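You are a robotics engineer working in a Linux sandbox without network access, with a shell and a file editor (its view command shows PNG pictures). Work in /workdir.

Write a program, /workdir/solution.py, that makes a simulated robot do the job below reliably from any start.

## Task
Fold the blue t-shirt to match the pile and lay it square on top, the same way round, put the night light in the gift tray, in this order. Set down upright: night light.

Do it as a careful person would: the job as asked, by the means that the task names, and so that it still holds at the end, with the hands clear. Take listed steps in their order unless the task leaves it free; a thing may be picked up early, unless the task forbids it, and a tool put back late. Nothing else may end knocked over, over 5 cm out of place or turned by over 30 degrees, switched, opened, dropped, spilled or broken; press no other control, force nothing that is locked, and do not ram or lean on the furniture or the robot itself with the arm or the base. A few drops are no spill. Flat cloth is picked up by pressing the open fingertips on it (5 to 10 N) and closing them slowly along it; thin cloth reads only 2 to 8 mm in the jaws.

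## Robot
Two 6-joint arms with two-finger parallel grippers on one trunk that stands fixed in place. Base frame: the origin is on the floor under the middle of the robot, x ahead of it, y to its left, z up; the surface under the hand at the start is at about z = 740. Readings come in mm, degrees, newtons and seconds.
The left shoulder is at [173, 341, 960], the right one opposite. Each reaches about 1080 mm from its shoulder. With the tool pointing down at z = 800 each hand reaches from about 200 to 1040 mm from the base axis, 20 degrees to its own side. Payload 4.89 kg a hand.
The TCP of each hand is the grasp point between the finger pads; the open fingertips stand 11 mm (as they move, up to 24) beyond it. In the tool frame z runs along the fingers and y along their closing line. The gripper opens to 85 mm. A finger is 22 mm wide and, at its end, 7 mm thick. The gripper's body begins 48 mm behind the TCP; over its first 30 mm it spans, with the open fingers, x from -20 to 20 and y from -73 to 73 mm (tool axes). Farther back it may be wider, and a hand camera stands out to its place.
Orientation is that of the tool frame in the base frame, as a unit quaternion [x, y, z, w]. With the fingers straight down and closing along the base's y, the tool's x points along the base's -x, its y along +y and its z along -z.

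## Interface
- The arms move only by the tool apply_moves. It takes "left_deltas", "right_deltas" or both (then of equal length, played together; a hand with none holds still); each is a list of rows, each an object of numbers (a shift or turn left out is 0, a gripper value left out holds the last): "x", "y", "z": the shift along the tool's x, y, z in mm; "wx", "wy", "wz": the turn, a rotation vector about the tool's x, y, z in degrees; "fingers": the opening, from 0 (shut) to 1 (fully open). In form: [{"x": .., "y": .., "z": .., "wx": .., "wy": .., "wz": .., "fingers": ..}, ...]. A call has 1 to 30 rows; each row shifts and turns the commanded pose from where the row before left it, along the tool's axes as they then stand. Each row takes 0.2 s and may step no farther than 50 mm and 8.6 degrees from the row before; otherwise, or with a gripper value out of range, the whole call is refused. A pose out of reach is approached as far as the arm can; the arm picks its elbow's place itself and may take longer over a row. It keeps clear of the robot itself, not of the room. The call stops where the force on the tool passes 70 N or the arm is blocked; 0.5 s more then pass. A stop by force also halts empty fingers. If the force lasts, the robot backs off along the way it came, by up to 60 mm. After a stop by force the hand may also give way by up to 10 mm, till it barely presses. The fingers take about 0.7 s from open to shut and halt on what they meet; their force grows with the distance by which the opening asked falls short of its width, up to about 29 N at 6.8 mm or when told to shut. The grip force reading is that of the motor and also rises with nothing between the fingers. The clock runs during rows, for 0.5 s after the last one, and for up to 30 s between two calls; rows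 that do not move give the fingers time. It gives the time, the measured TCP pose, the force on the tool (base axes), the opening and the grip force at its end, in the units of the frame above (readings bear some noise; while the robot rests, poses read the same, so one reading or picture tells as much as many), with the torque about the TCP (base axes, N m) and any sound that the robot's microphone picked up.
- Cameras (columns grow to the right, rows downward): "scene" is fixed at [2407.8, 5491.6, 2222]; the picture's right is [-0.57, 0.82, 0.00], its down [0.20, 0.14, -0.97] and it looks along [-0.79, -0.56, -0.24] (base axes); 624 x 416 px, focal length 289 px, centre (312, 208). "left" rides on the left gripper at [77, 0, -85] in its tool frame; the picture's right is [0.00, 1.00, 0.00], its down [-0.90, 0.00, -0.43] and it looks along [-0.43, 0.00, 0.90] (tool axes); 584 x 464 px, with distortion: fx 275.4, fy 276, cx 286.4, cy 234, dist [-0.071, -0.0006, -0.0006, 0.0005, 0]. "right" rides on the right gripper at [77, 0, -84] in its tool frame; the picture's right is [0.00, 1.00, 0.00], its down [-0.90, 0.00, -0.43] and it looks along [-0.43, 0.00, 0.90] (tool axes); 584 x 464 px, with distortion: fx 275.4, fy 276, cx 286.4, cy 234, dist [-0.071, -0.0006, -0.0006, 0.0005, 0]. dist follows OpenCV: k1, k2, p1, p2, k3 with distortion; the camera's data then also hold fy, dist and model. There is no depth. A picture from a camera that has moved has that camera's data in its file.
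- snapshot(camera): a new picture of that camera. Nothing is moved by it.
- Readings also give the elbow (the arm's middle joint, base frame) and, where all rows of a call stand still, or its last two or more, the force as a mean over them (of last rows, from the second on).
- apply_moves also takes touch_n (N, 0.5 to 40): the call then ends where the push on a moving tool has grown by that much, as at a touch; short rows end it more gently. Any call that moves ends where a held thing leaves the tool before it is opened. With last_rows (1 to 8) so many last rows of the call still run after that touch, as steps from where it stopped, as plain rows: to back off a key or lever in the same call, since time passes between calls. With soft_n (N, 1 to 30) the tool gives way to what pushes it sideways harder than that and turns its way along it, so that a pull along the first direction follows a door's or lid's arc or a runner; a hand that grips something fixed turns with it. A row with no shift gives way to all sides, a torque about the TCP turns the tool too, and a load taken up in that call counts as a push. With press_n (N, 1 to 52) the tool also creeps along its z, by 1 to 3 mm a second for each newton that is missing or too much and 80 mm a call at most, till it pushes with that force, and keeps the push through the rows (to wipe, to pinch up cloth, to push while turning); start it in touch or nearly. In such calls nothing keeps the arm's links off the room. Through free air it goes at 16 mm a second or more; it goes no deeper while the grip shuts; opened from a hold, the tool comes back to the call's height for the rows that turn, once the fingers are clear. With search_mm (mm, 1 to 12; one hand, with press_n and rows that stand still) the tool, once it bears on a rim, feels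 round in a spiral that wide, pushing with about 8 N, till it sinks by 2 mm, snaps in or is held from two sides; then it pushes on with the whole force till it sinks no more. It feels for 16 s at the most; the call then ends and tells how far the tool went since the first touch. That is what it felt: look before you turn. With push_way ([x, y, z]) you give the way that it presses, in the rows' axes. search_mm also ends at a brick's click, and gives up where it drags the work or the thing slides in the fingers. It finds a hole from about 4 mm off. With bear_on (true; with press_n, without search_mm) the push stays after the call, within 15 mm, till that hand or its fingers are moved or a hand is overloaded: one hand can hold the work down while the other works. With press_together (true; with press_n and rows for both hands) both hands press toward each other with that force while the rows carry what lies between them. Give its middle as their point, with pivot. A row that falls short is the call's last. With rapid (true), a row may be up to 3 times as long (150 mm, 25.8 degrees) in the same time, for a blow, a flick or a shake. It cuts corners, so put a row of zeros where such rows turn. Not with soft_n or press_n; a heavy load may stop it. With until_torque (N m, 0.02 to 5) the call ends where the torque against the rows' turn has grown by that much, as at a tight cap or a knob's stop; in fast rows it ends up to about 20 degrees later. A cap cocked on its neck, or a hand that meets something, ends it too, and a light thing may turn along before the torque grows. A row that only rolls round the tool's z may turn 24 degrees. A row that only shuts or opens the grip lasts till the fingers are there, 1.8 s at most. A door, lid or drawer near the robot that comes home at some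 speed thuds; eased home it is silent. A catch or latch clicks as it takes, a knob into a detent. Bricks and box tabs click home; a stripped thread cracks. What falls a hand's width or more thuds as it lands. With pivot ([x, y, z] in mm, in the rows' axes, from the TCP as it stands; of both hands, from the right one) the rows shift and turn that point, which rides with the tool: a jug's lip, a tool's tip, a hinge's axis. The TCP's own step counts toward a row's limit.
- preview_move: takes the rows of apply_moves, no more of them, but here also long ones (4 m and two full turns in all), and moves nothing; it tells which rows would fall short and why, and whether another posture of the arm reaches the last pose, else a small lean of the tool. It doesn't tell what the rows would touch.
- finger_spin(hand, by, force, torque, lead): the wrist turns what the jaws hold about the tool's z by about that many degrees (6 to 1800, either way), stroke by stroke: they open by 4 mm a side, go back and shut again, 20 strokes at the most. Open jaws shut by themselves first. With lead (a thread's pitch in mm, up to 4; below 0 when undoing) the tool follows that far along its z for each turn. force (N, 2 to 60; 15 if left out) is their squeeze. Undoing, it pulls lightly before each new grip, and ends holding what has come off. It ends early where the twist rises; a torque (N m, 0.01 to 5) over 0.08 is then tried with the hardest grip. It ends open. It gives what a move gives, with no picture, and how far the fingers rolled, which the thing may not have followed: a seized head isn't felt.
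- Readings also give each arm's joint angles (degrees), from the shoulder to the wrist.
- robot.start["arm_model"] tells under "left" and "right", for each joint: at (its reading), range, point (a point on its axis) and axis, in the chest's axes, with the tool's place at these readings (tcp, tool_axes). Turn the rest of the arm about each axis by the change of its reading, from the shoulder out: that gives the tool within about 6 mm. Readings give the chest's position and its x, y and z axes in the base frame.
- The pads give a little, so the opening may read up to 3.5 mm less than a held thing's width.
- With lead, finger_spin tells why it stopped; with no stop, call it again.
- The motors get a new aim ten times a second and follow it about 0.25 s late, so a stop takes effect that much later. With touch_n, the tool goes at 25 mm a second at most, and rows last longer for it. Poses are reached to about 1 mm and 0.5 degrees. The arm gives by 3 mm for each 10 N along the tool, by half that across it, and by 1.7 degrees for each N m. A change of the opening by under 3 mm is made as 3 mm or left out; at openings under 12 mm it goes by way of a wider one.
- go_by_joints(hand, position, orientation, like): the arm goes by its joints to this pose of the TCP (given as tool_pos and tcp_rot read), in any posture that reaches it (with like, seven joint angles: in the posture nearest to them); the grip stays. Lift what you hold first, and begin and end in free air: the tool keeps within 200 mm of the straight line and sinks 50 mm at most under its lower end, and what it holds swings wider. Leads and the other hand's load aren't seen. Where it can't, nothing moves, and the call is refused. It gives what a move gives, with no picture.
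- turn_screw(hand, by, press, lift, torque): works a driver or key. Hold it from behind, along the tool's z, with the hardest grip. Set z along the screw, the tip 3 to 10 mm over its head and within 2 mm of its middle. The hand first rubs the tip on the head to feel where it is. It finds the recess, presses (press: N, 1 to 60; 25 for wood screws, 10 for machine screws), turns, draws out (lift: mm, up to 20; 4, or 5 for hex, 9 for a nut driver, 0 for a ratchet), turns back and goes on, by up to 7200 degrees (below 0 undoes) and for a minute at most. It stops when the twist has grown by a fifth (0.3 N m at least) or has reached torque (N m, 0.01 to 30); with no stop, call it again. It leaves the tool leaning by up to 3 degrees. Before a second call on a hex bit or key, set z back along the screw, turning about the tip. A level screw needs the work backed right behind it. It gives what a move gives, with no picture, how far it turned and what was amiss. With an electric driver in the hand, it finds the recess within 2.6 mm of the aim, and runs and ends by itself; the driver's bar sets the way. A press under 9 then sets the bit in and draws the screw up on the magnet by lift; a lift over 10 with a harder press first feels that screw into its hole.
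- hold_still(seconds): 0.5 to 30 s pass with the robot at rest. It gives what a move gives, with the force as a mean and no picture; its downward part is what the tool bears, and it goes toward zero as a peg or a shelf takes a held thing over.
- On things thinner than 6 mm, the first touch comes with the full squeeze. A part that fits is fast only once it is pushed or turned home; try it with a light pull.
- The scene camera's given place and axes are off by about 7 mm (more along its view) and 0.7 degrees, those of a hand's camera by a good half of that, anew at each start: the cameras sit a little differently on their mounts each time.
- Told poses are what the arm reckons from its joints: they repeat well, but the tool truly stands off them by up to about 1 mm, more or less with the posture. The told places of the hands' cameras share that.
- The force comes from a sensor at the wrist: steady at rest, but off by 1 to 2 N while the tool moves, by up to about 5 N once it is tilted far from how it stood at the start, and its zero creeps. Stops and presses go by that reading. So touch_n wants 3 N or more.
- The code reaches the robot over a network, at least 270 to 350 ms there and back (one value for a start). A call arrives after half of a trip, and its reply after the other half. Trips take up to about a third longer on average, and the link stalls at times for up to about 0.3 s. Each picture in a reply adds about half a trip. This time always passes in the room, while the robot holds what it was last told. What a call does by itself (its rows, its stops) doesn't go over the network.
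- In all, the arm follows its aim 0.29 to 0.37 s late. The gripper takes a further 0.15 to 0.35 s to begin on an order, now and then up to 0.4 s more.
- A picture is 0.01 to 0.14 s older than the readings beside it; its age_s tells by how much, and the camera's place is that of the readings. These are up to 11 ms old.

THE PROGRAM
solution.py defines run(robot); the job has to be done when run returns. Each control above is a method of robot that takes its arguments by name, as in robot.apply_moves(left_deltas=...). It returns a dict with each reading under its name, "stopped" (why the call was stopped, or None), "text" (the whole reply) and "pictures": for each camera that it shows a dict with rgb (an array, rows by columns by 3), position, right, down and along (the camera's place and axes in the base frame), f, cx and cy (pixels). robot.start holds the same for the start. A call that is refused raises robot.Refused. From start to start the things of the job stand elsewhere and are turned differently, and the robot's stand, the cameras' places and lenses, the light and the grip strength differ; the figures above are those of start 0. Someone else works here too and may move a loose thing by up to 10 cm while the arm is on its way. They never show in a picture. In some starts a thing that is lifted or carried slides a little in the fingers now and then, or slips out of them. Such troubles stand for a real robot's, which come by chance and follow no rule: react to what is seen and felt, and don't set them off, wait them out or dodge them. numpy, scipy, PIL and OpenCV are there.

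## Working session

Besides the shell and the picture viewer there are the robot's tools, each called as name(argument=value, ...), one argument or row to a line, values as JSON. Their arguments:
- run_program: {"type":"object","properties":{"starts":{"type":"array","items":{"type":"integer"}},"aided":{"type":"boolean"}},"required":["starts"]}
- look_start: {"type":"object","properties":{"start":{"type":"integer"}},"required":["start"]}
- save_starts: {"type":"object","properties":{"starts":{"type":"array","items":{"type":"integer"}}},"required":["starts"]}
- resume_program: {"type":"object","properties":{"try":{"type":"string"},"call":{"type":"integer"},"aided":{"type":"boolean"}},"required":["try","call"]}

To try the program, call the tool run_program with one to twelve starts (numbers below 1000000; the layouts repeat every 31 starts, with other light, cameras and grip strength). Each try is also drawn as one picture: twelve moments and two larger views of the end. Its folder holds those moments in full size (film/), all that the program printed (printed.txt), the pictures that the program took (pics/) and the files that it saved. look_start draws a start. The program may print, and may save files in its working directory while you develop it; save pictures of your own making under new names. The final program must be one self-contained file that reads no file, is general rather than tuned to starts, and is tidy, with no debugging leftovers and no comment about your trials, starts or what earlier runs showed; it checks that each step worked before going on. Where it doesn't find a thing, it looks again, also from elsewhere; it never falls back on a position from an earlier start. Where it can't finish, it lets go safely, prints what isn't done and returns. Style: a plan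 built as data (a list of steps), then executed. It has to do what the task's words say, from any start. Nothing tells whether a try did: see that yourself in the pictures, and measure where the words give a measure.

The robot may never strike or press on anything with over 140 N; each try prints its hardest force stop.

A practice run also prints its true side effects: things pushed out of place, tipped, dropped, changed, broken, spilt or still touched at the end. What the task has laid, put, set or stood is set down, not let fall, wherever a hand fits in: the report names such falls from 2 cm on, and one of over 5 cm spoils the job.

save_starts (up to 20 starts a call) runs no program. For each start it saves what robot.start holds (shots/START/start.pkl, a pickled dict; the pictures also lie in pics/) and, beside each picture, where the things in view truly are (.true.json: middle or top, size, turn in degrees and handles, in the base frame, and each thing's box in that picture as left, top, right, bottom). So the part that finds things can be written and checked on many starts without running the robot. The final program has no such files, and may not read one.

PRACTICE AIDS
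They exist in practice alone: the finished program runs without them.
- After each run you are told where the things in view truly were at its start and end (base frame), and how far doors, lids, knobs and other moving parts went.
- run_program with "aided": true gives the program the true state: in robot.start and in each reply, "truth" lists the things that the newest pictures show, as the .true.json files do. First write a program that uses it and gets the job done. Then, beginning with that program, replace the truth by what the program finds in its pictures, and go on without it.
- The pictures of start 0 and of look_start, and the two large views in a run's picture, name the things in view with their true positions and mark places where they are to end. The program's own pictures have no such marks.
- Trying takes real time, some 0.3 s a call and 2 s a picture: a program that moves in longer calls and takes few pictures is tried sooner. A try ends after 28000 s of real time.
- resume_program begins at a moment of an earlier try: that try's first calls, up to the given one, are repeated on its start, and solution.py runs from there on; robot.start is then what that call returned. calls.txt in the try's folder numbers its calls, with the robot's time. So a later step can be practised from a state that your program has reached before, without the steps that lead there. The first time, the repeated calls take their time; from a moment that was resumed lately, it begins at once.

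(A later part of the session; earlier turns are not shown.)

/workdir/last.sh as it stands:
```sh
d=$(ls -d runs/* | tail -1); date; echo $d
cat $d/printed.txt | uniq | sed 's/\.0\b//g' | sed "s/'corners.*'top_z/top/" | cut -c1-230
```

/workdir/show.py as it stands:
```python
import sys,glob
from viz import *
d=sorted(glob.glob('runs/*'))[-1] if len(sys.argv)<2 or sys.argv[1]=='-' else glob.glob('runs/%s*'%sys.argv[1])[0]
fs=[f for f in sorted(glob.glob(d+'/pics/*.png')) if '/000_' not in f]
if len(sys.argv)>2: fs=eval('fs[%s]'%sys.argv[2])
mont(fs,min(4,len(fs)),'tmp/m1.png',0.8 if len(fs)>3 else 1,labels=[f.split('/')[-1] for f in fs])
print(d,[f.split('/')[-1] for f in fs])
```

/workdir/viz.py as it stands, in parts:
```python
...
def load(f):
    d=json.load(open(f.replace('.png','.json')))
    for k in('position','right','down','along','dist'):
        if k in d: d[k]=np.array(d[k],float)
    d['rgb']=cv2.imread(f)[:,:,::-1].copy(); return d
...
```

View /workdir/tmp/m1.png

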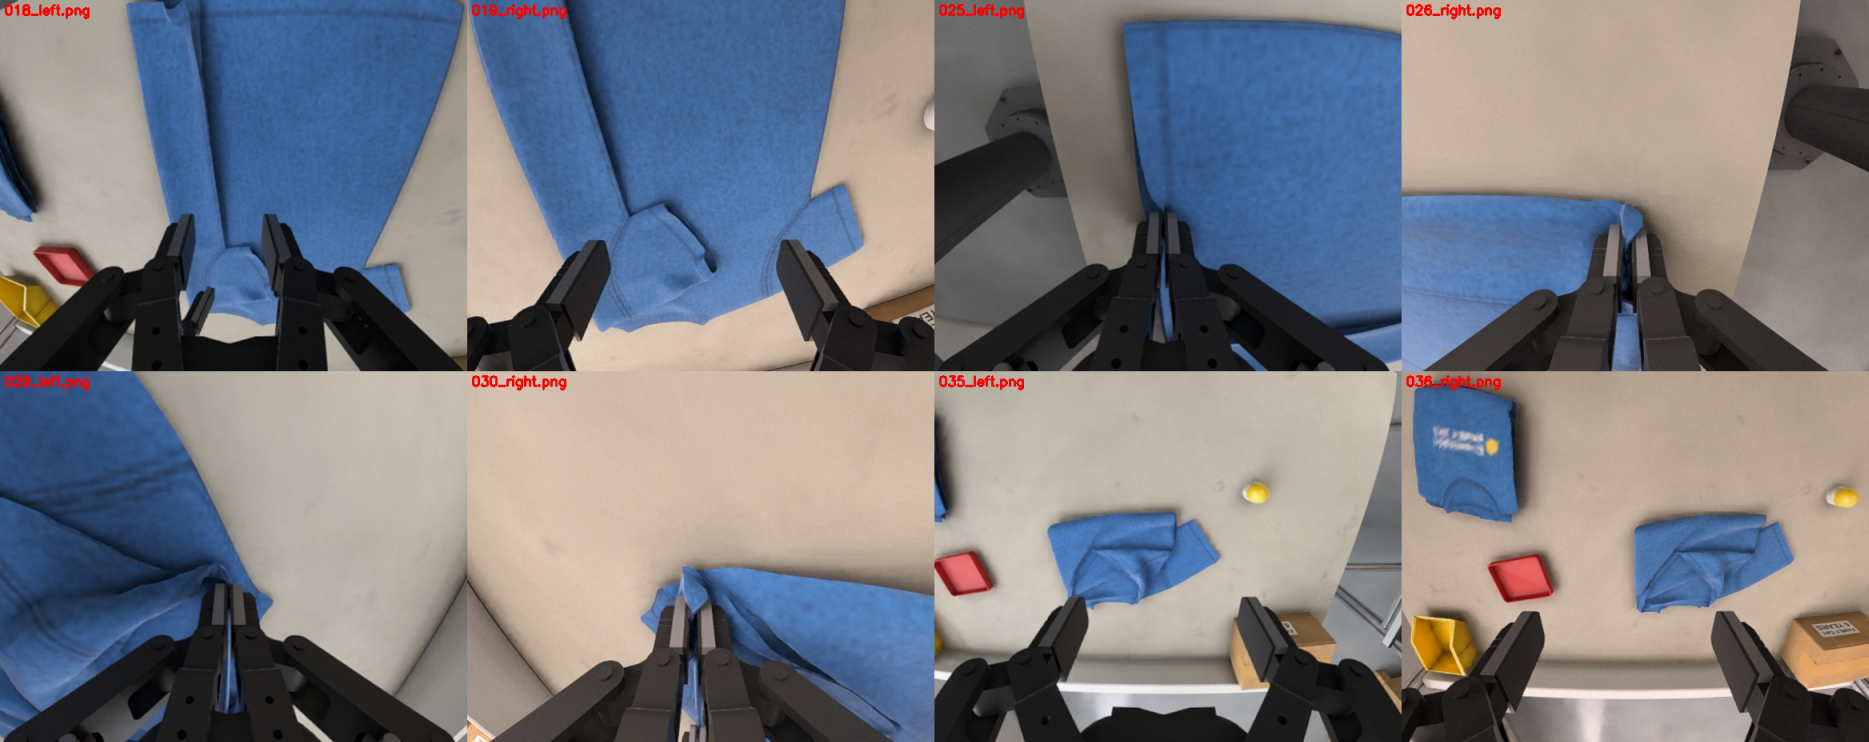

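```bash
cd /workdir; cat > lib.py <<'E'
import time
import numpy as np, cv2
from scipy.spatial.transform import Rotation as Rot

DOWN = Rot.from_quat([0, 1, 0, 0])
HANDS = ("left", "right")
def A(*a): return np.array(a, float)
def unit(v): v=np.asarray(v,float); return v/np.linalg.norm(v)
TIP=23.0
TABLE=740.0
Z=A(0,0,1)
BASE={'left':A(60,420,960),'right':A(60,-420,960)}
SIDE={'left':1,'right':-1}
def heading(v): return np.degrees(np.arctan2(v[1],v[0]))
def leaned(r,lean,toward):
    t=np.radians(toward)
    return Rot.from_rotvec(np.radians(lean)*A(np.sin(t),-np.cos(t),0))*r
def tool(yaw=0.0, lean=0.0, toward=0.0):
    return leaned(Rot.from_euler('z',yaw,degrees=True)*DOWN,lean,toward)
def links(h,tip,r):
    z=r.apply(Z); w3=np.asarray(tip,float)-z*(TIP+242); w=w3-BASE[h]
    rad=np.sqrt(max(w[0]**2+w[1]**2-134**2,1))
    b=np.arctan2(w[1],w[0])+np.arctan2(134,rad)*SIDE[h]
    e=A(np.cos(b),np.sin(b),0); n=np.cross(Z,e)*SIDE[h]
    a=unit(e*-z[2]+Z*(z@e))
    w2=w3-100*a; w1=w2+134*n
    d=w1-BASE[h]; L=np.linalg.norm(d); d/=L
    al=np.clip((L*L+425**2-392**2)/(2*L),-425,425)
    el=BASE[h]+d*al+(Z*(d@e)-e*d[2])*np.sqrt(425**2-al**2)
    return L,el,w1,w2,w3,n,a
def stretch(h,tip,r): return links(h,tip,r)[0]
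def balls(h,tip,r,op=0.4):
    L,el,w1,w2,w3,n,a=links(h,tip,r)
    x,y,z=r.as_matrix().T; tip=np.asarray(tip,float)
    segs=[(el,w1,48),(w1+n*20,w2,44),(w2-a*20,w3,44),(w3-z*20,tip-z*110,46),(tip-z*80-y*50,tip-z*80+y*50,24),(tip-z*8,tip-z*60,14+op*30),(tip-z*115,tip-z*115+x*80,28),(BASE[h]-n*138,el-n*138,60)]
    P=np.concatenate([np.linspace(p,q,9) for p,q,_ in segs]); R=np.repeat([s[2] for s in segs],9)
    return P,R
def gap(l,r):
    (P,a),(Q,b)=balls('left',*l),balls('right',*r)
    return (np.linalg.norm(P[:,None]-Q[None],axis=2)-a[:,None]-b[None]).min()
def reach(h,tip,base,toward=None,limit=790):
    if toward is None: toward=heading(np.asarray(tip)-BASE[h])
    for lean in np.arange(0,75,1.0):
        r=leaned(base,lean,toward)
        if stretch(h,tip,r)<=limit: break
    return r

class Bot:
    def __init__(s, robot):
        s.r=robot; s.last=robot.start; s.t0=time.time(); s.sunk={h:0*Z for h in HANDS}
    def take(s, rep):
        s.last={**s.last, **rep}
        return rep
    def pos(s,h): return np.array(s.last[h+'_tool_pos'],float)
    def rot(s,h): return Rot.from_quat(s.last[h+'_tcp_rot'])
    def tip(s,h): return s.pos(h)+s.rot(h).apply(Z*TIP)
    def force(s,h): return np.array(s.last[h+'_ft_force'],float)
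    def width(s,h): return s.last[h+'_grip_width']
    def log(s,tag):
        print('%-8s t=%.1f r=%.0f'%(tag,s.last['time_s'],time.time()-s.t0), s.last.get('stopped') or '', *['| %s %s F%s w%.1f g%.0f'%(h[0].upper(),s.tip(h).round(),s.force(h).round(),s.width(h),s.last[h+'_grip_force']) for h in HANDS],flush=True)
    def go(s, tag='go', step=45.0, turn=8.0, opts={}, **ways):
        n=len(next(iter(ways.values())))
        cur={h:(s.tip(h)+s.sunk[h],s.rot(h)) for h in HANDS}
        rows={h:[] for h in ways}; least=1e9; most=0
        for k in range(n):
            m=1; tgt={}
            for h,w in ways.items():
                p,r,f=(list(w[k])+[None,None])[:3]
                p=cur[h][0] if p is None else np.asarray(p,float); r=cur[h][1] if r is None else r
                tgt[h]=(p,r,f)
                ang=(cur[h][1].inv()*r).magnitude()
                m=max(m,int(np.ceil(np.linalg.norm(p-cur[h][0])/step)),int(np.ceil(np.degrees(ang)/turn)))
            start=dict(cur)
            for i in range(1,m+1):
                for h in ways:
                    p0,r0=start[h]; p1,r1,f=tgt[h]
                    p=p0+(p1-p0)*i/m; r=r0*Rot.from_rotvec((r0.inv()*r1).as_rotvec()*i/m)
                    q,rq=cur[h]
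                    d=rq.inv().apply(p-r.apply(Z*TIP)-q+rq.apply(Z*TIP))
                    row=dict(zip(('x','y','z','wx','wy','wz'),map(float,[*d,*(rq.inv()*r).as_rotvec(degrees=True)])))
                    if f is not None: row['fingers']=float(f)
                    rows[h].append(row); cur[h]=(p,r); most=max(most,stretch(h,p,r))
                least=min(least,gap(cur['left'],cur['right']))
        if least<5 or most>815: raise RuntimeError('%s gap %.0f stretch %.0f'%(tag,least,most))
        N=len(next(iter(rows.values())))
        for h in ways: s.sunk[h]=0*Z
        for i in range(0,N,30):
            rep=s.take(s.r.apply_moves(**{h+'_deltas':rows[h][i:i+30] for h in rows},**opts))
            if rep['stopped']: break
        s.log(tag+' gap%.0f st%.0f'%(least,most))
        if rep['stopped'] and not opts: raise RuntimeError(rep['stopped'])
        return rep
    def rows(s, tag='rows', **kw):
        rep=s.take(s.r.apply_moves(**kw)); s.log(tag); return rep
    def snap(s,cam):
        rep=s.take(s.r.snapshot(camera=cam))
        for t in rep.get('truth') or []:
            if t['name']=='blue t-shirt': print('   truth',{k:v for k,v in t.items() if k not in('name','box')})
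        return rep['pictures'][cam]

def truth(b,name):
    return [t for t in b.last['truth'] if t['name']==name][0]
def frame(b):
    sh=truth(b,'blue t-shirt'); c=np.array(sh['own_corners']); o=(c[0]+c[1])/2; o[2]=TABLE
    u=np.array(sh['neck'])-o; u[2]=0; u=unit(u); return o,u,np.cross(Z,u)
def look(b,x=700,y=50,z=1110,snap=True):
    b.go('look',left=[(A(x-60,y+170,z),tool(),1)],right=[(A(x-60,y-170,z),tool(),1)])
    if snap: b.snap('left'); b.snap('right')
def pinch(b,way,op=0.4,force=7,shift=1.0):
    b.rows('press',**{h+'_deltas':[{}]*5 for h in way},press_n=force)
    fs=[float(f) for f in np.linspace(op,0.16,5)[1:]]+[0]
    d=shift*(op*85-3)/2/len(fs)
    sg={h:float(np.sign(b.rot(h).apply(A(0,1,0))@w)) for h,w in way.items()}
    b.rows('pinch',**{h+'_deltas':[{'y':d*sg[h],'fingers':f} for f in fs]+[{}]*2 for h in way},press_n=force)
    for h in way: b.sunk[h]=-Z*0.3*force
E
cat > e3.py <<'E'
def side(b,o,u,v,s,vf=106):
    yaw=heading(u)
    far,near=('left','right') if s>0 else ('right','left')
    G={near:(20,182-24),far:(378,274-36)}
    P=lambda a,c,z: o+u*a+v*s*c+Z*z
    op=0.4
    R0={h:reach(h,P(g[0],g[1]+17,0),tool(yaw),yaw) for h,g in G.items()}
    b.go('over',**{h:[(P(g[0],0,200)+v*SIDE[h]*150,R0[h],op),(P(g[0],g[1]+17,100),R0[h],op),(P(g[0],g[1]+17,8),R0[h],op)] for h,g in G.items()})
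    pinch(b,{h:-v*s for h in G})
    ways={h:[] for h in G}
    for a in np.linspace(0,180,11)[1:]:
        for h,g in G.items():
            r=g[1]-vf; t=np.radians(a)
            p=P(g[0],vf+r*np.cos(t),4+0.7*r*np.sin(t)+8*min(1,a/90))
            Rr=Rot.from_rotvec(u*np.radians(25*a/180)*s)*R0[h] if h==near else reach(h,p,R0[h])
            ways[h].append((p,Rr,0))
    b.go('arc',step=40,**ways)
    b.rows('open',**{h+'_deltas':[{'fingers':0.25}] for h in G})
    out={}
    for h,w in ways.items():
        p=w[-1][0]-v*s*25-Z*2
        r=reach(h,p,w[-1][1])
        out[h]=[(p,r),(p+Z*100,r),(P(G[h][0]-30*(h==far),0,200)+v*SIDE[h]*170,tool(yaw))]
    b.go('away',**out)
def half(b,o,u,v,end=470):
    yaw=heading(u)
    P=lambda a,c,z: o+u*a+v*c+Z*z
    G={'left':(82,-90),'right':(-82,90)}
    R0={h:tool(yaw+g[1]) for h,g in G.items()}
    b.go('over',**{h:[(P(24-17,g[0],120),R0[h],0.4),(P(24-17,g[0],14),R0[h],0.4)] for h,g in G.items()})
    pinch(b,{h:u for h in G})
    b.snap('left'); b.snap('right')
    a0,a1=24,end-25
    ways={h:[] for h in G}
    for a in np.linspace(0,180,15)[1:]:
        for h,g in G.items():
            r=(a1-a0)/2; t=np.radians(a)
            p=P(a0+r-r*np.cos(t),g[0],4+0.65*r*np.sin(t)+16*min(1,a/90))
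            ways[h].append((p,reach(h,p,R0[h]),0))
    b.go('arc',step=45,**ways)
    b.snap('left'); b.snap('right')
    b.rows('open',**{h+'_deltas':[{'fingers':0.25}] for h in G})
    out={}
    for h,w in ways.items():
        p=w[-1][0]+u*20
        r=reach(h,p,R0[h])
        out[h]=[(p,r),(p+Z*100,r)]
    b.go('away',**out)
def run(robot):
    b=Bot(robot)
    o,u,v=frame(b)
    side(b,o,u,v,-1)
    side(b,o-v*3,u,v,1)
    look(b)
    half(b,o,u,v)
    look(b,850)
E
cat > dry.py <<'E'
"""kinematic dry run of solution.py with truth from shots"""
import sys,pickle,json,numpy as np,io,contextlib
from scipy.spatial.transform import Rotation as Rot
class Fake:
    class Refused(Exception): pass
    def __init__(s,n):
        s.start=pickle.load(open(f'shots/{n}/start.pkl','rb')); s.start['truth']=json.load(open(f'shots/{n}/pics/000_right.true.json'))['things']
        s.st=dict(s.start)
    def apply_moves(s,left_deltas=None,right_deltas=None,**k):
        for h,rows in(('left',left_deltas),('right',right_deltas)):
            if not rows: continue
            assert len(rows)<=30
            p=np.array(s.st[h+'_tool_pos']); r=Rot.from_quat(s.st[h+'_tcp_rot'])
            for w in rows:
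                d=np.array([w.get(a,0) for a in 'xyz'],float); a=np.array([w.get('w'+a,0) for a in 'xyz'],float)
                assert np.linalg.norm(d)<=50 and np.linalg.norm(a)<=8.6,(d,a)
                p=p+r.apply(d); r=r*Rot.from_rotvec(a,degrees=True)
            s.st[h+'_tool_pos']=list(p); s.st[h+'_tcp_rot']=list(r.as_quat()); n=len(rows)
        s.st['time_s']+=n*.2+.85
        return dict(s.st)
    def snapshot(s,camera): return dict(s.st)
    def hold_still(s,seconds): return dict(s.st)
import solution
for n in sys.argv[1:]:
    buf=io.StringIO()
    try:
        with contextlib.redirect_stdout(buf): solution.run(Fake(n))
        print(n,'ok',' '.join(l.split(' t=')[0] for l in buf.getvalue().splitlines() if 'gap' in l))
    except RuntimeError as e: print(n,'FAIL',e)
E
cat lib.py e3.py > solution.py; python3 dry.py 3 5 12
```

```text
3 ok over gap99 st788 arc gap135 st788 away gap136 st798 over gap48 st777 arc gap86 st787 away gap111 st800 look gap192 st723 over gap72 st662 arc gap72 st789 away gap91 st798 look gap102 st795
5 FAIL over gap 98 stretch 854
12 FAIL over gap 112 stretch 854
```

run_program(
  starts=[3],
  aided=true,
)

```text
start 3: the program ran to its end; ended at 63 s after 28 calls; force stops 0; side effects: none; picture: runs/006_start3/film.png
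truly, at the start (base frame, mm): blue t-shirt middle [750.0, 48.0, 742.0], its own corners (two of the hem, then the upper outer ends) [[482.0, -121.0, 742.0], [500.0, 243.0, 742.0], [890.0, 316.0, 743.0], [863.0, -232.0, 743.0]], the middle of its top edge [974.0, 37.0, 742.0], 100% lying open; night light middle [707.0, 368.0, 768.0], turned 87.0 degrees; works tray top [910.0, -342.0, 744.0], turned -80.0 degrees; folded blue t-shirt middle [637.0, -393.0, 771.0], turned -101.0 degrees; folded blue t-shirt middle [633.0, -406.0, 750.0], turned -104.0 degrees
truly, at the end (base frame, mm): blue t-shirt middle [848.0, 38.0, 752.0], its own corners (two of the hem, then the upper outer ends) [[967.0, -9.0, 746.0], [964.0, 77.0, 745.0], [873.0, 7.0, 759.0], [868.0, 81.0, 755.0]], the middle of its top edge [967.0, 39.0, 742.0], 25% lying open; night light middle [707.0, 368.0, 768.0], turned 87.0 degrees; works tray top [910.0, -342.0, 744.0], turned -80.0 degrees
.  4.] w33.9 g1
pinch    t=48.1 r=166  | L [516. 141. 744.] F[-2.  0.  8.] w3.2 g38 | R [509. -21. 745.] F[-2.  1.  8.] w5.6 g9
   truth {'centre': [746.0, 43.0, 747.0], 'corners': [[970.0, 125.0, 744.0], [515.0, 144.0, 741.0], [498.0, -43.0, 750.0], [959.0, -56.0, 744.0]], 'top_z': 770.0, 'own_corners': [[496.0, 14.0, 764.0], [493.0, 78.0, 762.0], [865.0, 11.0, 768.0], [865.0, 81.0, 757.0]], 'lies_open': 0.5, 'neck': [969.0, 39.0, 742.0]}
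   truth {'centre': [746.0, 43.0, 747.0], 'corners': [[970.0, 125.0, 744.0], [515.0, 144.0, 741.0], [498.0, -43.0, 750.0], [959.0, -56.0, 744.0]], 'top_z': 770.0, 'own_corners': [[496.0, 14.0, 764.0], [493.0, 78.0, 762.0], [865.0, 11.0, 768.0], [865.0, 81.0, 757.0]], 'lies_open': 0.5, 'neck': [969.0, 39.0, 742.0]}
arc gap72 st789 t=53.9 r=203  | L [940. 123. 759.] F[ 0. -0.  1.] w3.2 g38 | R [932. -41. 759.] F[ 0. -0.  2.] w3.2 g37
   truth {'centre': [848.0, 38.0, 752.0], 'corners': [[964.0, 132.0, 749.0], [749.0, 137.0, 745.0], [747.0, -55.0, 763.0], [959.0, -52.0, 743.0]], 'top_z': 781.0, 'own_corners': [[955.0, -9.0, 771.0], [965.0, 81.0, 746.0], [875.0, 8.0, 758.0], [869.0, 81.0, 755.0]], 'lies_open': 0.25, 'neck': [968.0, 39.0, 742.0]}
   truth {'centre': [848.0, 38.0, 752.0], 'corners': [[964.0, 132.0, 749.0], [749.0, 137.0, 745.0], [747.0, -55.0, 763.0], [959.0, -52.0, 743.0]], 'top_z': 781.0, 'own_corners': [[955.0, -9.0, 771.0], [965.0, 81.0, 746.0], [875.0, 8.0, 758.0], [869.0, 81.0, 755.0]], 'lies_open': 0.25, 'neck': [968.0, 39.0, 742.0]}
open     t=56.8 r=221  | L [940. 123. 759.] F[0. 0. 0.] w21.1 g0 | R [932. -41. 758.] F[ 1. -1.  1.] w21.1 g0
away gap91 st798 t=58.6 r=231  | L [960. 120. 859.] F[-0.  0.  0.] w21.1 g0 | R [952. -44. 860.] F[ 0. -0.  0.] w21.1 g0
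look gap103 st795 t=62.0 r=233  | L [ 790.  220. 1111.] F[0. 0. 0.] w84.8 g0 | R [ 790. -119. 1110.] F[ 0.  0. -0.] w85.1 g0
   truth {'centre': [848.0, 38.0, 752.0], 'corners': [[964.0, 131.0, 748.0], [747.0, 137.0, 767.0], [744.0, -55.0, 763.0], [964.0, -66.0, 761.0]], 'top_z': 776.0, 'own_corners': [[967.0, -9.0, 746.0], [964.0, 77.0, 745.0], [873.0, 7.0, 759.0], [868.0, 81.0, 755.0]], 'lies_open': 0.25, 'neck': [967.0, 39.0, 742.0]}
   truth {'centre': [848.0, 38.0, 752.0], 'corners': [[964.0, 131.0, 748.0], [747.0, 137.0, 767.0], [744.0, -55.0, 763.0], [964.0, -66.0, 761.0]], 'top_z': 776.0, 'own_corners': [[967.0, -9.0, 746.0], [964.0, 77.0, 745.0], [873.0, 7.0, 759.0], [868.0, 81.0, 755.0]], 'lies_open': 0.25, 'neck': [967.0, 39.0, 742.0]}
```

```bash
cd /workdir; python3 show.py; sh last.sh; tail -2 $(ls -d runs/* | tail -1)/calls.txt
```

```text
runs/006_start3 ['020_left.png', '021_right.png', '026_left.png', '027_right.png', '031_left.png', '032_right.png', '037_left.png', '038_right.png']
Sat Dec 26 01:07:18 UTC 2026
runs/006_start3
over gap99 st788 t=4.9 r=3  | L [ 502. -114.  748.] F[0. 0. 0.] w33.9 g0 | R [ 856. -212.  749.] F[ 0. -0.  0.] w34.4 g0
press    t=7 r=8  | L [ 502. -115.  742.] F[-1.  1.  8.] w34.4 g1 | R [ 856. -213.  742.] F[-1. -0.  8.] w34.4 g1
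pinch    t=10.1 r=30  | L [ 503. -101.  743.] F[ 0. -2.  9.] w4.5 g9 | R [ 857. -197.  744.] F[ 0. -0.  8.] w3.2 g38
arc gap135 st788 t=13.5 r=62  | L [508.   8. 751.] F[1. 1. 2.] w4.5 g9 | R [869.  69. 751.] F[-1. -1.  3.] w2.9 g38
open     t=15.1 r=69  | L [508.   8. 751.] F[0. 1. 1.] w21.1 g0 | R [868.  69. 750.] F[-0.  0.  3.] w20.8 g0
away gap136 st798 t=18.2 r=80  | L [519. 230. 939.] F[ 0. -0.  0.] w21.1 g0 | R [ 831. -126.  939.] F[-0.  1.  1.] w20.8 g0
over gap48 st777 t=23 r=83  | L [881. 295. 748.] F[ 0. -0.  1.] w34.4 g0 | R [519. 231. 748.] F[ 0.  0. -0.] w33.9 g0
press    t=25 r=89  | L [881. 294. 742.] F[-2.  1.  8.] w34.4 g1 | R [519. 231. 742.] F[-1. -1.  8.] w34.4 g1
pinch    t=28.2 r=104  | L [881. 279. 744.] F[-0.  1.  8.] w2.4 g38 | R [519. 216. 743.] F[0. 3. 6.] w5.1 g6
arc gap86 st787 t=31.7 r=121  | L [867.  13. 752.] F[-0.  1.  2.] w2.4 g38 | R [513. 110. 751.] F[-0.  1. -0.] w3.2 g38
open     t=33.3 r=127  | L [867.  13. 751.] F[ 1. -0.  1.] w21.1 g0 | R [513. 110. 751.] F[-0.  1.  0.] w21.1 g0
away gap111 st800 t=36.3 r=139  | L [847. 210. 940.] F[1. 0. 0.] w21.1 g0 | R [ 502. -113.  940.] F[ 1. -0.  1.] w21.1 g0
look gap192 st722 t=38.6 r=140  | L [ 641.  221. 1110.] F[ 1. -0.  1.] w85.1 g0 | R [ 639. -119. 1109.] F[0. 0. 0.] w85.1 g0
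   truth {'centre': [748, 43, 747], top': 769, 'own_corners': [[492, 24, 758], [494, 74, 762], [868, 11, 768], [868, 79, 757]], 'lies_open': 0.51, 'neck': [970, 38, 742]}
over gap72 st661 t=43.6 r=145  | L [502. 142. 755.] F[ 0. -0.  0.] w34.4 g0 | R [494. -20. 755.] F[0. 0. 0.] w33.6 g0
press    t=45.6 r=153  | L [502. 143. 744.] F[1. 0. 2.] w34.4 g0 | R [495. -20. 744.] F[-0.  0.  4.] w33.9 g1
pinch    t=48.1 r=166  | L [516. 141. 744.] F[-2.  0.  8.] w3.2 g38 | R [509. -21. 745.] F[-2.  1.  8.] w5.6 g9
   truth {'centre': [746, 43, 747], top': 770, 'own_corners': [[496, 14, 764], [493, 78, 762], [865, 11, 768], [865, 81, 757]], 'lies_open': 0.5, 'neck': [969, 39, 742]}
arc gap72 st789 t=53.9 r=203  | L [940. 123. 759.] F[ 0. -0.  1.] w3.2 g38 | R [932. -41. 759.] F[ 0. -0.  2.] w3.2 g37
   truth {'centre': [848, 38, 752], top': 781, 'own_corners': [[955, -9, 771], [965, 81, 746], [875, 8, 758], [869, 81, 755]], 'lies_open': 0.25, 'neck': [968, 39, 742]}
open     t=56.8 r=221  | L [940. 123. 759.] F[0. 0. 0.] w21.1 g0 | R [932. -41. 758.] F[ 1. -1.  1.] w21.1 g0
away gap91 st798 t=58.6 r=231  | L [960. 120. 859.] F[-0.  0.  0.] w21.1 g0 | R [952. -44. 860.] F[ 0. -0.  0.] w21.1 g0
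look gap103 st795 t=62 r=233  | L [ 790.  220. 1111.] F[0. 0. 0.] w84.8 g0 | R [ 790. -119. 1110.] F[ 0.  0. -0.] w85.1 g0
   truth {'centre': [848, 38, 752], top': 776, 'own_corners': [[967, -9, 746], [964, 77, 745], [873, 7, 759], [868, 81, 755]], 'lies_open': 0.25, 'neck': [967, 39, 742]}
27 62.4 s snapshot
28 62.9 s snapshot
```

View /workdir/tmp/m1.png

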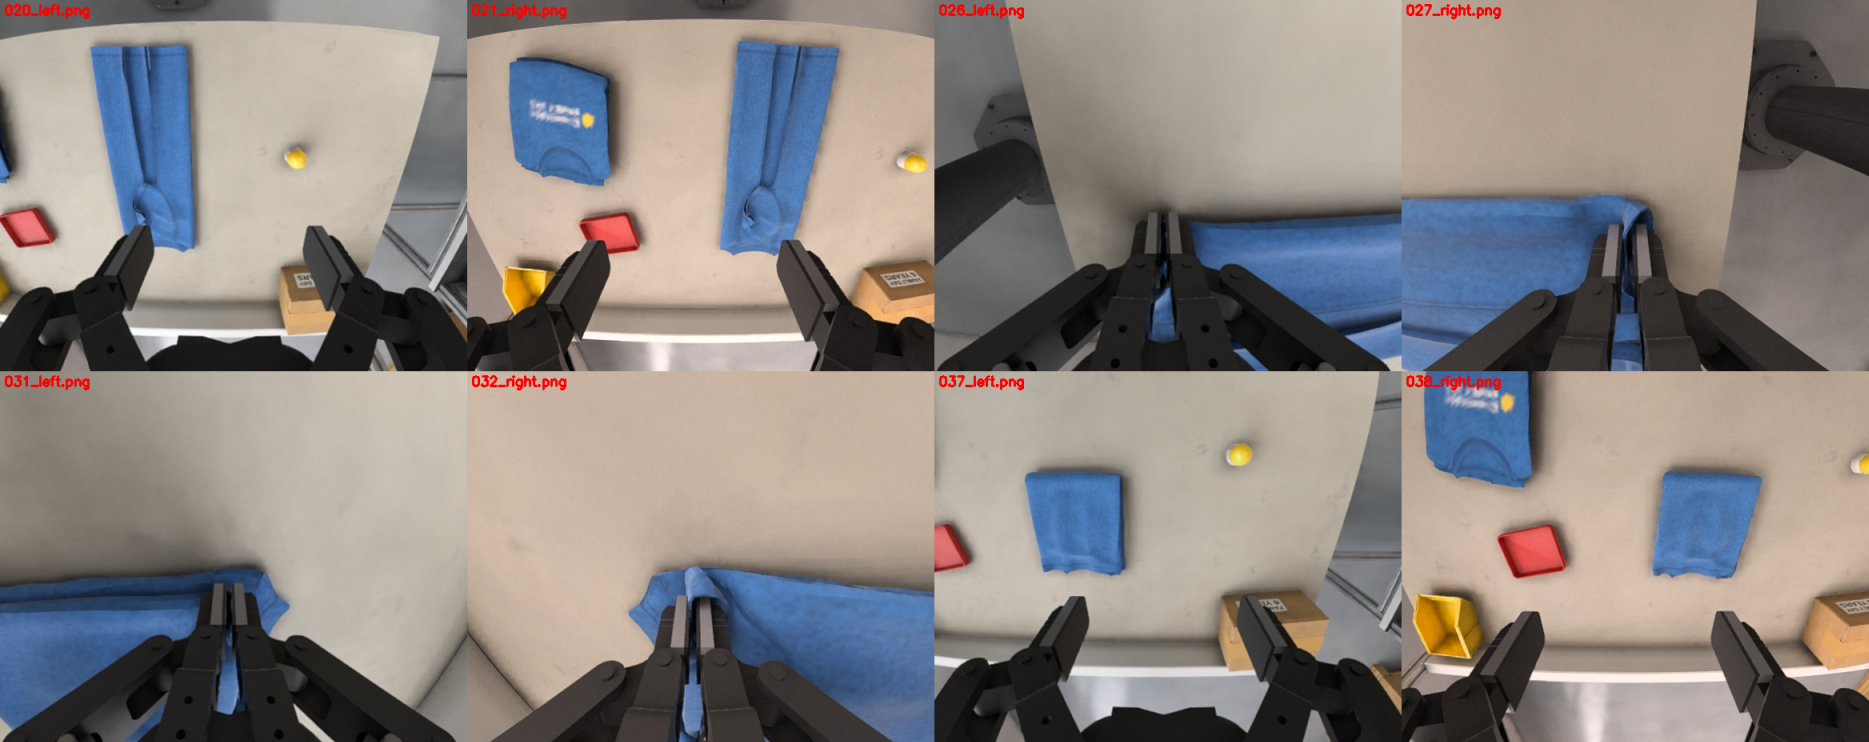

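```bash
cd /workdir; cat > e4.py <<'E'
def run(robot):
    b=Bot(robot)
    u=unit(A(1,-0.02,0)); v=np.cross(Z,u); e=A(745,39,740)
    R=tool(90+heading(u))
    b.go('over',right=[(e+u*8+Z*120,R,0.55),(e+u*8+Z*12,R,0.55)],left=[(A(520,330,900),tool(-30,35,-30),1)]*2)
    pinch(b,{'right':u},op=0.55,force=8)
    b.snap('right'); b.snap('left')
    b.go('lift',step=35,right=[(e+u*40+Z*50,R,0),(e+u*100+Z*170,R,0),(e+u*170+Z*250,R,0),(e+u*150+Z*320,R,0)])
    b.snap('left'); b.snap('scene')
    c=A(637,-393,781); yaw=-11; pu=A(np.cos(np.radians(yaw)),np.sin(np.radians(yaw)),0)
    R2=tool(yaw-90)
    top=c+pu*135+Z*270
    b.go('carry',step=35,right=[((b.tip('right')+top)/2,tool(0)),(top,R2)],left=[(A(520,100,950),tool(-50,35,-50),1),(A(520,-50,950),tool(-50,35,-50),1)])
    b.snap('left'); b.snap('scene')
    b.go('lay',step=25,right=[(c+pu*135+Z*225,R2),(c+pu*80+Z*170,R2),(c-pu*20+Z*85,R2),(c-pu*105+Z*15,R2)])
    b.snap('left')
    b.rows('open',right_deltas=[{'fingers':0.35}])
    b.go('away',right=[(c-pu*115+Z*15,R2),(c-pu*120+Z*100,R2),(c-pu*40+Z*300,tool(yaw),1)])
    b.snap('right'); b.snap('left'); b.snap('scene')
E
cat lib.py e4.py > solution.py
```

```text
(no output)
```

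resume_program(
  try="runs/006_start3",
  call=28,
  aided=true,
)

```text
start 3: the program crashed; ended at 73 s after 5 calls; force stops 0; side effects: works tee is still touched; picture: runs/007_start3/film.png
truly, at the start (base frame, mm): blue t-shirt middle [750.0, 48.0, 742.0], its own corners (two of the hem, then the upper outer ends) [[482.0, -121.0, 742.0], [500.0, 243.0, 742.0], [890.0, 316.0, 743.0], [863.0, -232.0, 743.0]], the middle of its top edge [974.0, 37.0, 742.0], 100% lying open; night light middle [707.0, 368.0, 768.0], turned 87.0 degrees; works tray top [910.0, -342.0, 744.0], turned -80.0 degrees; folded blue t-shirt middle [637.0, -393.0, 771.0], turned -101.0 degrees; folded blue t-shirt middle [633.0, -406.0, 750.0], turned -104.0 degrees
truly, at the end (base frame, mm): blue t-shirt middle [847.0, 38.0, 752.0], its own corners (two of the hem, then the upper outer ends) [[963.0, -6.0, 746.0], [960.0, 78.0, 745.0], [870.0, 7.0, 759.0], [865.0, 81.0, 755.0]], the middle of its top edge [965.0, 40.0, 742.0], 24% lying open; night light middle [707.0, 368.0, 768.0], turned 87.0 degrees; gift tray middle [910.0, -342.0, 751.0], turned -80.0 degrees
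over gap189 st786 t=67.1 r=4  | L [520. 329. 899.] F[0. 1. 1.] w84.8 g0 | R [753.  40. 753.] F[ 0. -0. -0.] w47.2 g0
press    t=69.1 r=12  | L [520. 329. 899.] F[-0.  1.  1.] w84.8 g0 | R [754.  40. 745.] F[-0.  0.  6.] w47.7 g1
pinch    t=71.5 r=24  | L [520. 329. 899.] F[0. 1. 1.] w84.8 g0 | R [775.  40. 748.] F[-2.  1.  7.] w4.0 g39
   truth {'centre': [847.0, 38.0, 752.0], 'corners': [[961.0, 132.0, 748.0], [744.0, 123.0, 752.0], [743.0, -40.0, 750.0], [959.0, -62.0, 764.0]], 'top_z': 780.0, 'own_corners': [[963.0, -6.0, 746.0], [960.0, 78.0, 745.0], [870.0, 7.0, 759.0], [865.0, 81.0, 755.0]], 'lies_open': 0.24, 'neck': [965.0, 40.0, 742.0]}
   truth {'centre': [847.0, 38.0, 752.0], 'corners': [[961.0, 132.0, 748.0], [744.0, 123.0, 752.0], [743.0, -40.0, 750.0], [959.0, -62.0, 764.0]], 'top_z': 780.0, 'own_corners': [[963.0, -6.0, 746.0], [960.0, 78.0, 745.0], [870.0, 7.0, 759.0], [865.0, 81.0, 755.0]], 'lies_open': 0.24, 'neck': [965.0, 40.0, 742.0]}
Traceback (most recent call last):
  File "solution.py", line 123, in run
    b.go('lift',step=35,right=[(e+u*40+Z*50,R,0),(e+u*100+Z*170,R,0),(e+u*170+Z*250,R,0),(e+u*150+Z*320,R,0)])
    ~~~~^^^^^^^^^^^^^^^^^^^^^^^^^^^^^^^^^^^^^^^^^^^^^^^^^^^^^^^^^^^^^^^^^^^^^^^^^^^^^^^^^^^^^^^^^^^^^^^^^^^^^^
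  File "solution.py", line 84, in go
    if least<5 or most>815: raise RuntimeError('%s gap %.0f stretch %.0f'%(tag,least,most))
                            ^^^^^^^^^^^^^^^^^^^^^^^^^^^^^^^^^^^^^^^^^^^^^^^^^^^^^^^^^^^^^^^
RuntimeError: lift gap 316 stretch 918
```

```bash
cd /workdir; python3 show.py; sh last.sh; tail -2 $(ls -d runs/* | tail -1)/calls.txt
```

```text
runs/007_start3 ['039_right.png', '044_right.png', '045_left.png']
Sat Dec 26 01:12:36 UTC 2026
runs/007_start3
over gap189 st786 t=67.1 r=4  | L [520. 329. 899.] F[0. 1. 1.] w84.8 g0 | R [753.  40. 753.] F[ 0. -0. -0.] w47.2 g0
press    t=69.1 r=12  | L [520. 329. 899.] F[-0.  1.  1.] w84.8 g0 | R [754.  40. 745.] F[-0.  0.  6.] w47.7 g1
pinch    t=71.5 r=24  | L [520. 329. 899.] F[0. 1. 1.] w84.8 g0 | R [775.  40. 748.] F[-2.  1.  7.] w4 g39
   truth {'centre': [847, 38, 752], top': 780, 'own_corners': [[963, -6, 746], [960, 78, 745], [870, 7, 759], [865, 81, 755]], 'lies_open': 0.24, 'neck': [965, 40, 742]}
Traceback (most recent call last):
  File "solution.py", line 123, in run
    b.go('lift',step=35,right=[(e+u*40+Z*50,R,0),(e+u*100+Z*170,R,0),(e+u*170+Z*250,R,0),(e+u*150+Z*320,R,0)])
    ~~~~^^^^^^^^^^^^^^^^^^^^^^^^^^^^^^^^^^^^^^^^^^^^^^^^^^^^^^^^^^^^^^^^^^^^^^^^^^^^^^^^^^^^^^^^^^^^^^^^^^^^^^
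  File "solution.py", line 84, in go
    if least<5 or most>815: raise RuntimeError('%s gap %.0f stretch %.0f'%(tag,least,most))
                            ^^^^^^^^^^^^^^^^^^^^^^^^^^^^^^^^^^^^^^^^^^^^^^^^^^^^^^^^^^^^^^^
RuntimeError: lift gap 316 stretch 918
32 71.9 s snapshot
33 72.4 s snapshot
```

View /workdir/tmp/m1.png

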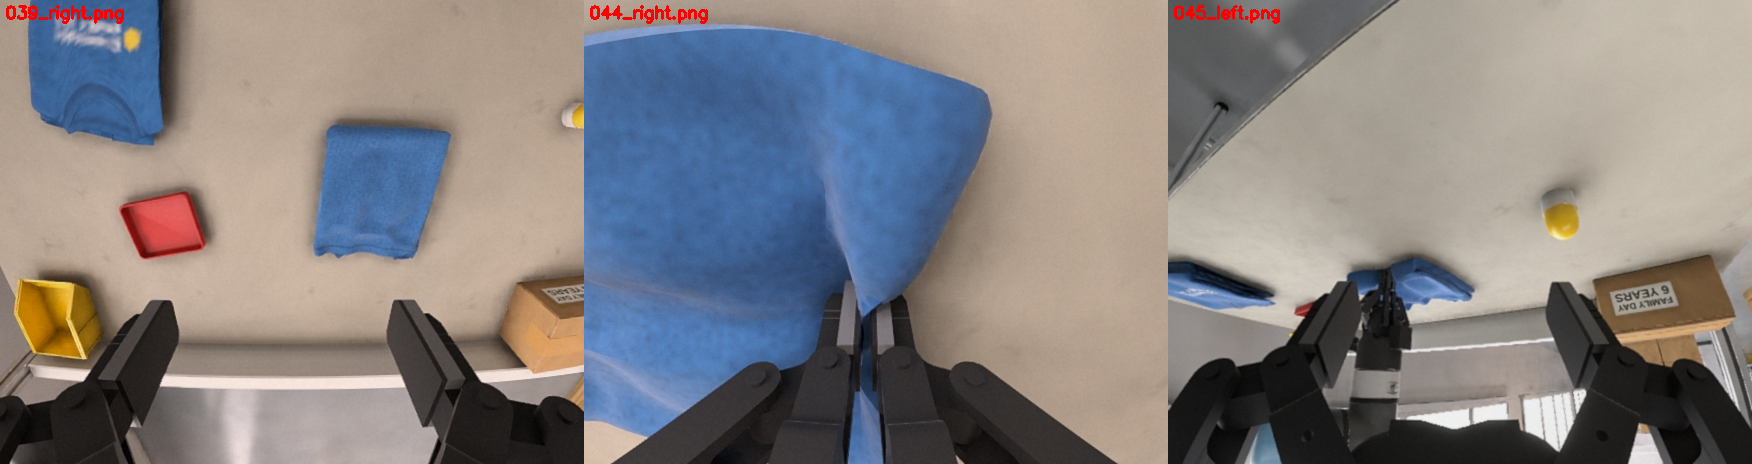

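```bash
cd /workdir; python3 - <<'E'
s=open('e4.py').read()
s=s.replace("right=[(e+u*40+Z*50,R,0),(e+u*100+Z*170,R,0),(e+u*170+Z*250,R,0),(e+u*150+Z*320,R,0)]","right=[(p,reach('right',p,R),0) for p in (e+u*35+Z*50,e+u*60+Z*150,e+u*70+Z*230,e+u*20+Z*320)]")
open('e4.py','w').write(s)
E
cat lib.py e4.py > solution.py; python3 dry.py 3
```

```text
3 ok over gap265 st739 lift gap315 st789 carry gap308 st780 lay gap200 st684 away gap192 st572
```

resume_program(
  try="runs/006_start3",
  call=28,
  aided=true,
)

```text
start 3: the program ran to its end; ended at 96 s after 18 calls; force stops 0; side effects: none; picture: runs/008_start3/film.png
truly, at the start (base frame, mm): blue t-shirt middle [750.0, 48.0, 742.0], its own corners (two of the hem, then the upper outer ends) [[482.0, -121.0, 742.0], [500.0, 243.0, 742.0], [890.0, 316.0, 743.0], [863.0, -232.0, 743.0]], the middle of its top edge [974.0, 37.0, 742.0], 100% lying open; night light middle [707.0, 368.0, 768.0], turned 87.0 degrees; works tray top [910.0, -342.0, 744.0], turned -80.0 degrees; folded blue t-shirt middle [637.0, -393.0, 771.0], turned -101.0 degrees; folded blue t-shirt middle [633.0, -406.0, 750.0], turned -104.0 degrees
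truly, at the end (base frame, mm): blue t-shirt middle [620.0, -390.0, 799.0], its own corners (two of the hem, then the upper outer ends) [[732.0, -317.0, 792.0], [720.0, -448.0, 786.0], [656.0, -326.0, 796.0], [647.0, -430.0, 803.0]], the middle of its top edge [715.0, -396.0, 783.0], 24% lying open; works tray top [910.0, -342.0, 744.0], turned -80.0 degrees; folded blue t-shirt middle [637.0, -393.0, 771.0], turned -101.0 degrees; folded blue t-shirt middle [633.0, -406.0, 750.0], turned -104.0 degrees
0, 856.0]}
carry gap308 st778 t=82.9 r=82  | L [520. -49. 951.] F[-0.  1.  1.] w84.8 g0 | R [ 769. -419. 1052.] F[ 0.  0. -1.] w4.0 g38
   truth {'centre': [769.0, -417.0, 957.0], 'corners': [[841.0, -377.0, 1045.0], [709.0, -354.0, 870.0], [712.0, -470.0, 837.0], [798.0, -501.0, 1047.0]], 'top_z': 1075.0, 'own_corners': [[747.0, -372.0, 843.0], [740.0, -443.0, 825.0], [758.0, -371.0, 935.0], [766.0, -439.0, 926.0]], 'lies_open': 0.1, 'neck': [730.0, -412.0, 846.0]}
   truth {'centre': [771.0, -417.0, 957.0], 'corners': [[841.0, -377.0, 1046.0], [712.0, -354.0, 869.0], [715.0, -469.0, 836.0], [798.0, -501.0, 1047.0]], 'top_z': 1075.0, 'own_corners': [[751.0, -372.0, 843.0], [743.0, -443.0, 825.0], [760.0, -371.0, 935.0], [768.0, -439.0, 926.0]], 'lies_open': 0.1, 'neck': [733.0, -412.0, 845.0]}
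lay gap202 st684 t=88.3 r=117  | L [520. -49. 951.] F[-0.  1.  1.] w84.8 g0 | R [ 535. -374.  796.] F[ 2. -0.  2.] w4.0 g37
   truth {'centre': [621.0, -389.0, 800.0], 'corners': [[736.0, -288.0, 781.0], [564.0, -284.0, 805.0], [536.0, -451.0, 824.0], [721.0, -477.0, 800.0]], 'top_z': 847.0, 'own_corners': [[733.0, -318.0, 792.0], [720.0, -449.0, 788.0], [656.0, -326.0, 797.0], [646.0, -430.0, 803.0]], 'lies_open': 0.22, 'neck': [715.0, -397.0, 783.0]}
open     t=90.7 r=134  | L [520. -49. 951.] F[-1.  1.  1.] w84.8 g0 | R [ 534. -373.  795.] F[ 0.  1. -0.] w30.1 g0
away gap193 st572 t=94.7 r=144  | L [520. -49. 951.] F[-0.  1.  2.] w84.8 g0 | R [ 599. -387. 1081.] F[1. 0. 0.] w84.8 g0
   truth {'centre': [620.0, -390.0, 799.0], 'corners': [[735.0, -288.0, 780.0], [555.0, -283.0, 807.0], [513.0, -461.0, 810.0], [722.0, -478.0, 797.0]], 'top_z': 841.0, 'own_corners': [[732.0, -317.0, 792.0], [720.0, -448.0, 786.0], [656.0, -326.0, 796.0], [647.0, -430.0, 803.0]], 'lies_open': 0.24, 'neck': [715.0, -396.0, 783.0]}
   truth {'centre': [620.0, -390.0, 799.0], 'corners': [[735.0, -288.0, 780.0], [555.0, -283.0, 807.0], [513.0, -461.0, 810.0], [722.0, -478.0, 797.0]], 'top_z': 841.0, 'own_corners': [[732.0, -317.0, 792.0], [720.0, -448.0, 786.0], [656.0, -326.0, 796.0], [647.0, -430.0, 803.0]], 'lies_open': 0.24, 'neck': [715.0, -396.0, 783.0]}
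   truth {'centre': [620.0, -390.0, 799.0], 'corners': [[735.0, -288.0, 780.0], [555.0, -283.0, 807.0], [513.0, -461.0, 810.0], [722.0, -478.0, 797.0]], 'top_z': 841.0, 'own_corners': [[732.0, -317.0, 792.0], [720.0, -448.0, 786.0], [656.0, -326.0, 796.0], [647.0, -430.0, 803.0]], 'lies_open': 0.24, 'neck': [715.0, -396.0, 783.0]}
```

```bash
cd /workdir; python3 show.py - 1:; sh last.sh; tail -2 $(ls -d runs/* | tail -1)/calls.txt
```

```text
runs/008_start3 ['045_right.png', '046_left.png', '049_left.png', '050_scene.png', '053_left.png', '054_scene.png', '056_left.png', '060_right.png', '061_left.png', '062_scene.png']
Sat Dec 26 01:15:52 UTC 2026
runs/008_start3
over gap189 st786 t=67.1 r=5  | L [521. 329. 899.] F[0. 1. 1.] w84.8 g0 | R [753.  40. 752.] F[ 0. -0. -0.] w47.2 g0
press    t=69.1 r=13  | L [521. 329. 899.] F[0. 1. 1.] w84.8 g0 | R [754.  40. 745.] F[0. 0. 6.] w47.7 g1
pinch    t=71.5 r=27  | L [521. 329. 899.] F[0. 1. 1.] w84.8 g0 | R [775.  40. 747.] F[-2.  1.  8.] w4 g38
   truth {'centre': [846, 38, 752], top': 784, 'own_corners': [[963, -6, 746], [960, 78, 745], [870, 7, 759], [865, 81, 755]], 'lies_open': 0.24, 'neck': [964, 40, 742]}
lift gap313 st789 t=75.8 r=51  | L [521. 329. 899.] F[0. 1. 1.] w84.8 g0 | R [ 765.   39. 1058.] F[ 0. -0. -0.] w4 g38
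   truth {'centre': [764, 36, 968], top': 1083, 'own_corners': [[784, -3, 856], [805, 56, 844], [783, -2, 948], [768, 64, 941]], 'lies_open': 0.1, 'neck': [811, 41, 855]}
   truth {'centre': [766, 36, 968], top': 1083, 'own_corners': [[789, -4, 857], [810, 56, 844], [786, -2, 948], [771, 64, 942]], 'lies_open': 0.1, 'neck': [815, 41, 856]}
carry gap308 st778 t=82.9 r=82  | L [520. -49. 951.] F[-0.  1.  1.] w84.8 g0 | R [ 769. -419. 1052.] F[ 0.  0. -1.] w4 g38
   truth {'centre': [769, -417, 957], top': 1075, 'own_corners': [[747, -372, 843], [740, -443, 825], [758, -371, 935], [766, -439, 926]], 'lies_open': 0.1, 'neck': [730, -412, 846]}
   truth {'centre': [771, -417, 957], top': 1075, 'own_corners': [[751, -372, 843], [743, -443, 825], [760, -371, 935], [768, -439, 926]], 'lies_open': 0.1, 'neck': [733, -412, 845]}
lay gap202 st684 t=88.3 r=117  | L [520. -49. 951.] F[-0.  1.  1.] w84.8 g0 | R [ 535. -374.  796.] F[ 2. -0.  2.] w4 g37
   truth {'centre': [621, -389, 800], top': 847, 'own_corners': [[733, -318, 792], [720, -449, 788], [656, -326, 797], [646, -430, 803]], 'lies_open': 0.22, 'neck': [715, -397, 783]}
open     t=90.7 r=134  | L [520. -49. 951.] F[-1.  1.  1.] w84.8 g0 | R [ 534. -373.  795.] F[ 0.  1. -0.] w30.1 g0
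away gap193 st572 t=94.7 r=144  | L [520. -49. 951.] F[-0.  1.  2.] w84.8 g0 | R [ 599. -387. 1081.] F[1. 0. 0.] w84.8 g0
   truth {'centre': [620, -390, 799], top': 841, 'own_corners': [[732, -317, 792], [720, -448, 786], [656, -326, 796], [647, -430, 803]], 'lies_open': 0.24, 'neck': [715, -396, 783]}
45 95.5 s snapshot
46 96.1 s snapshot
```

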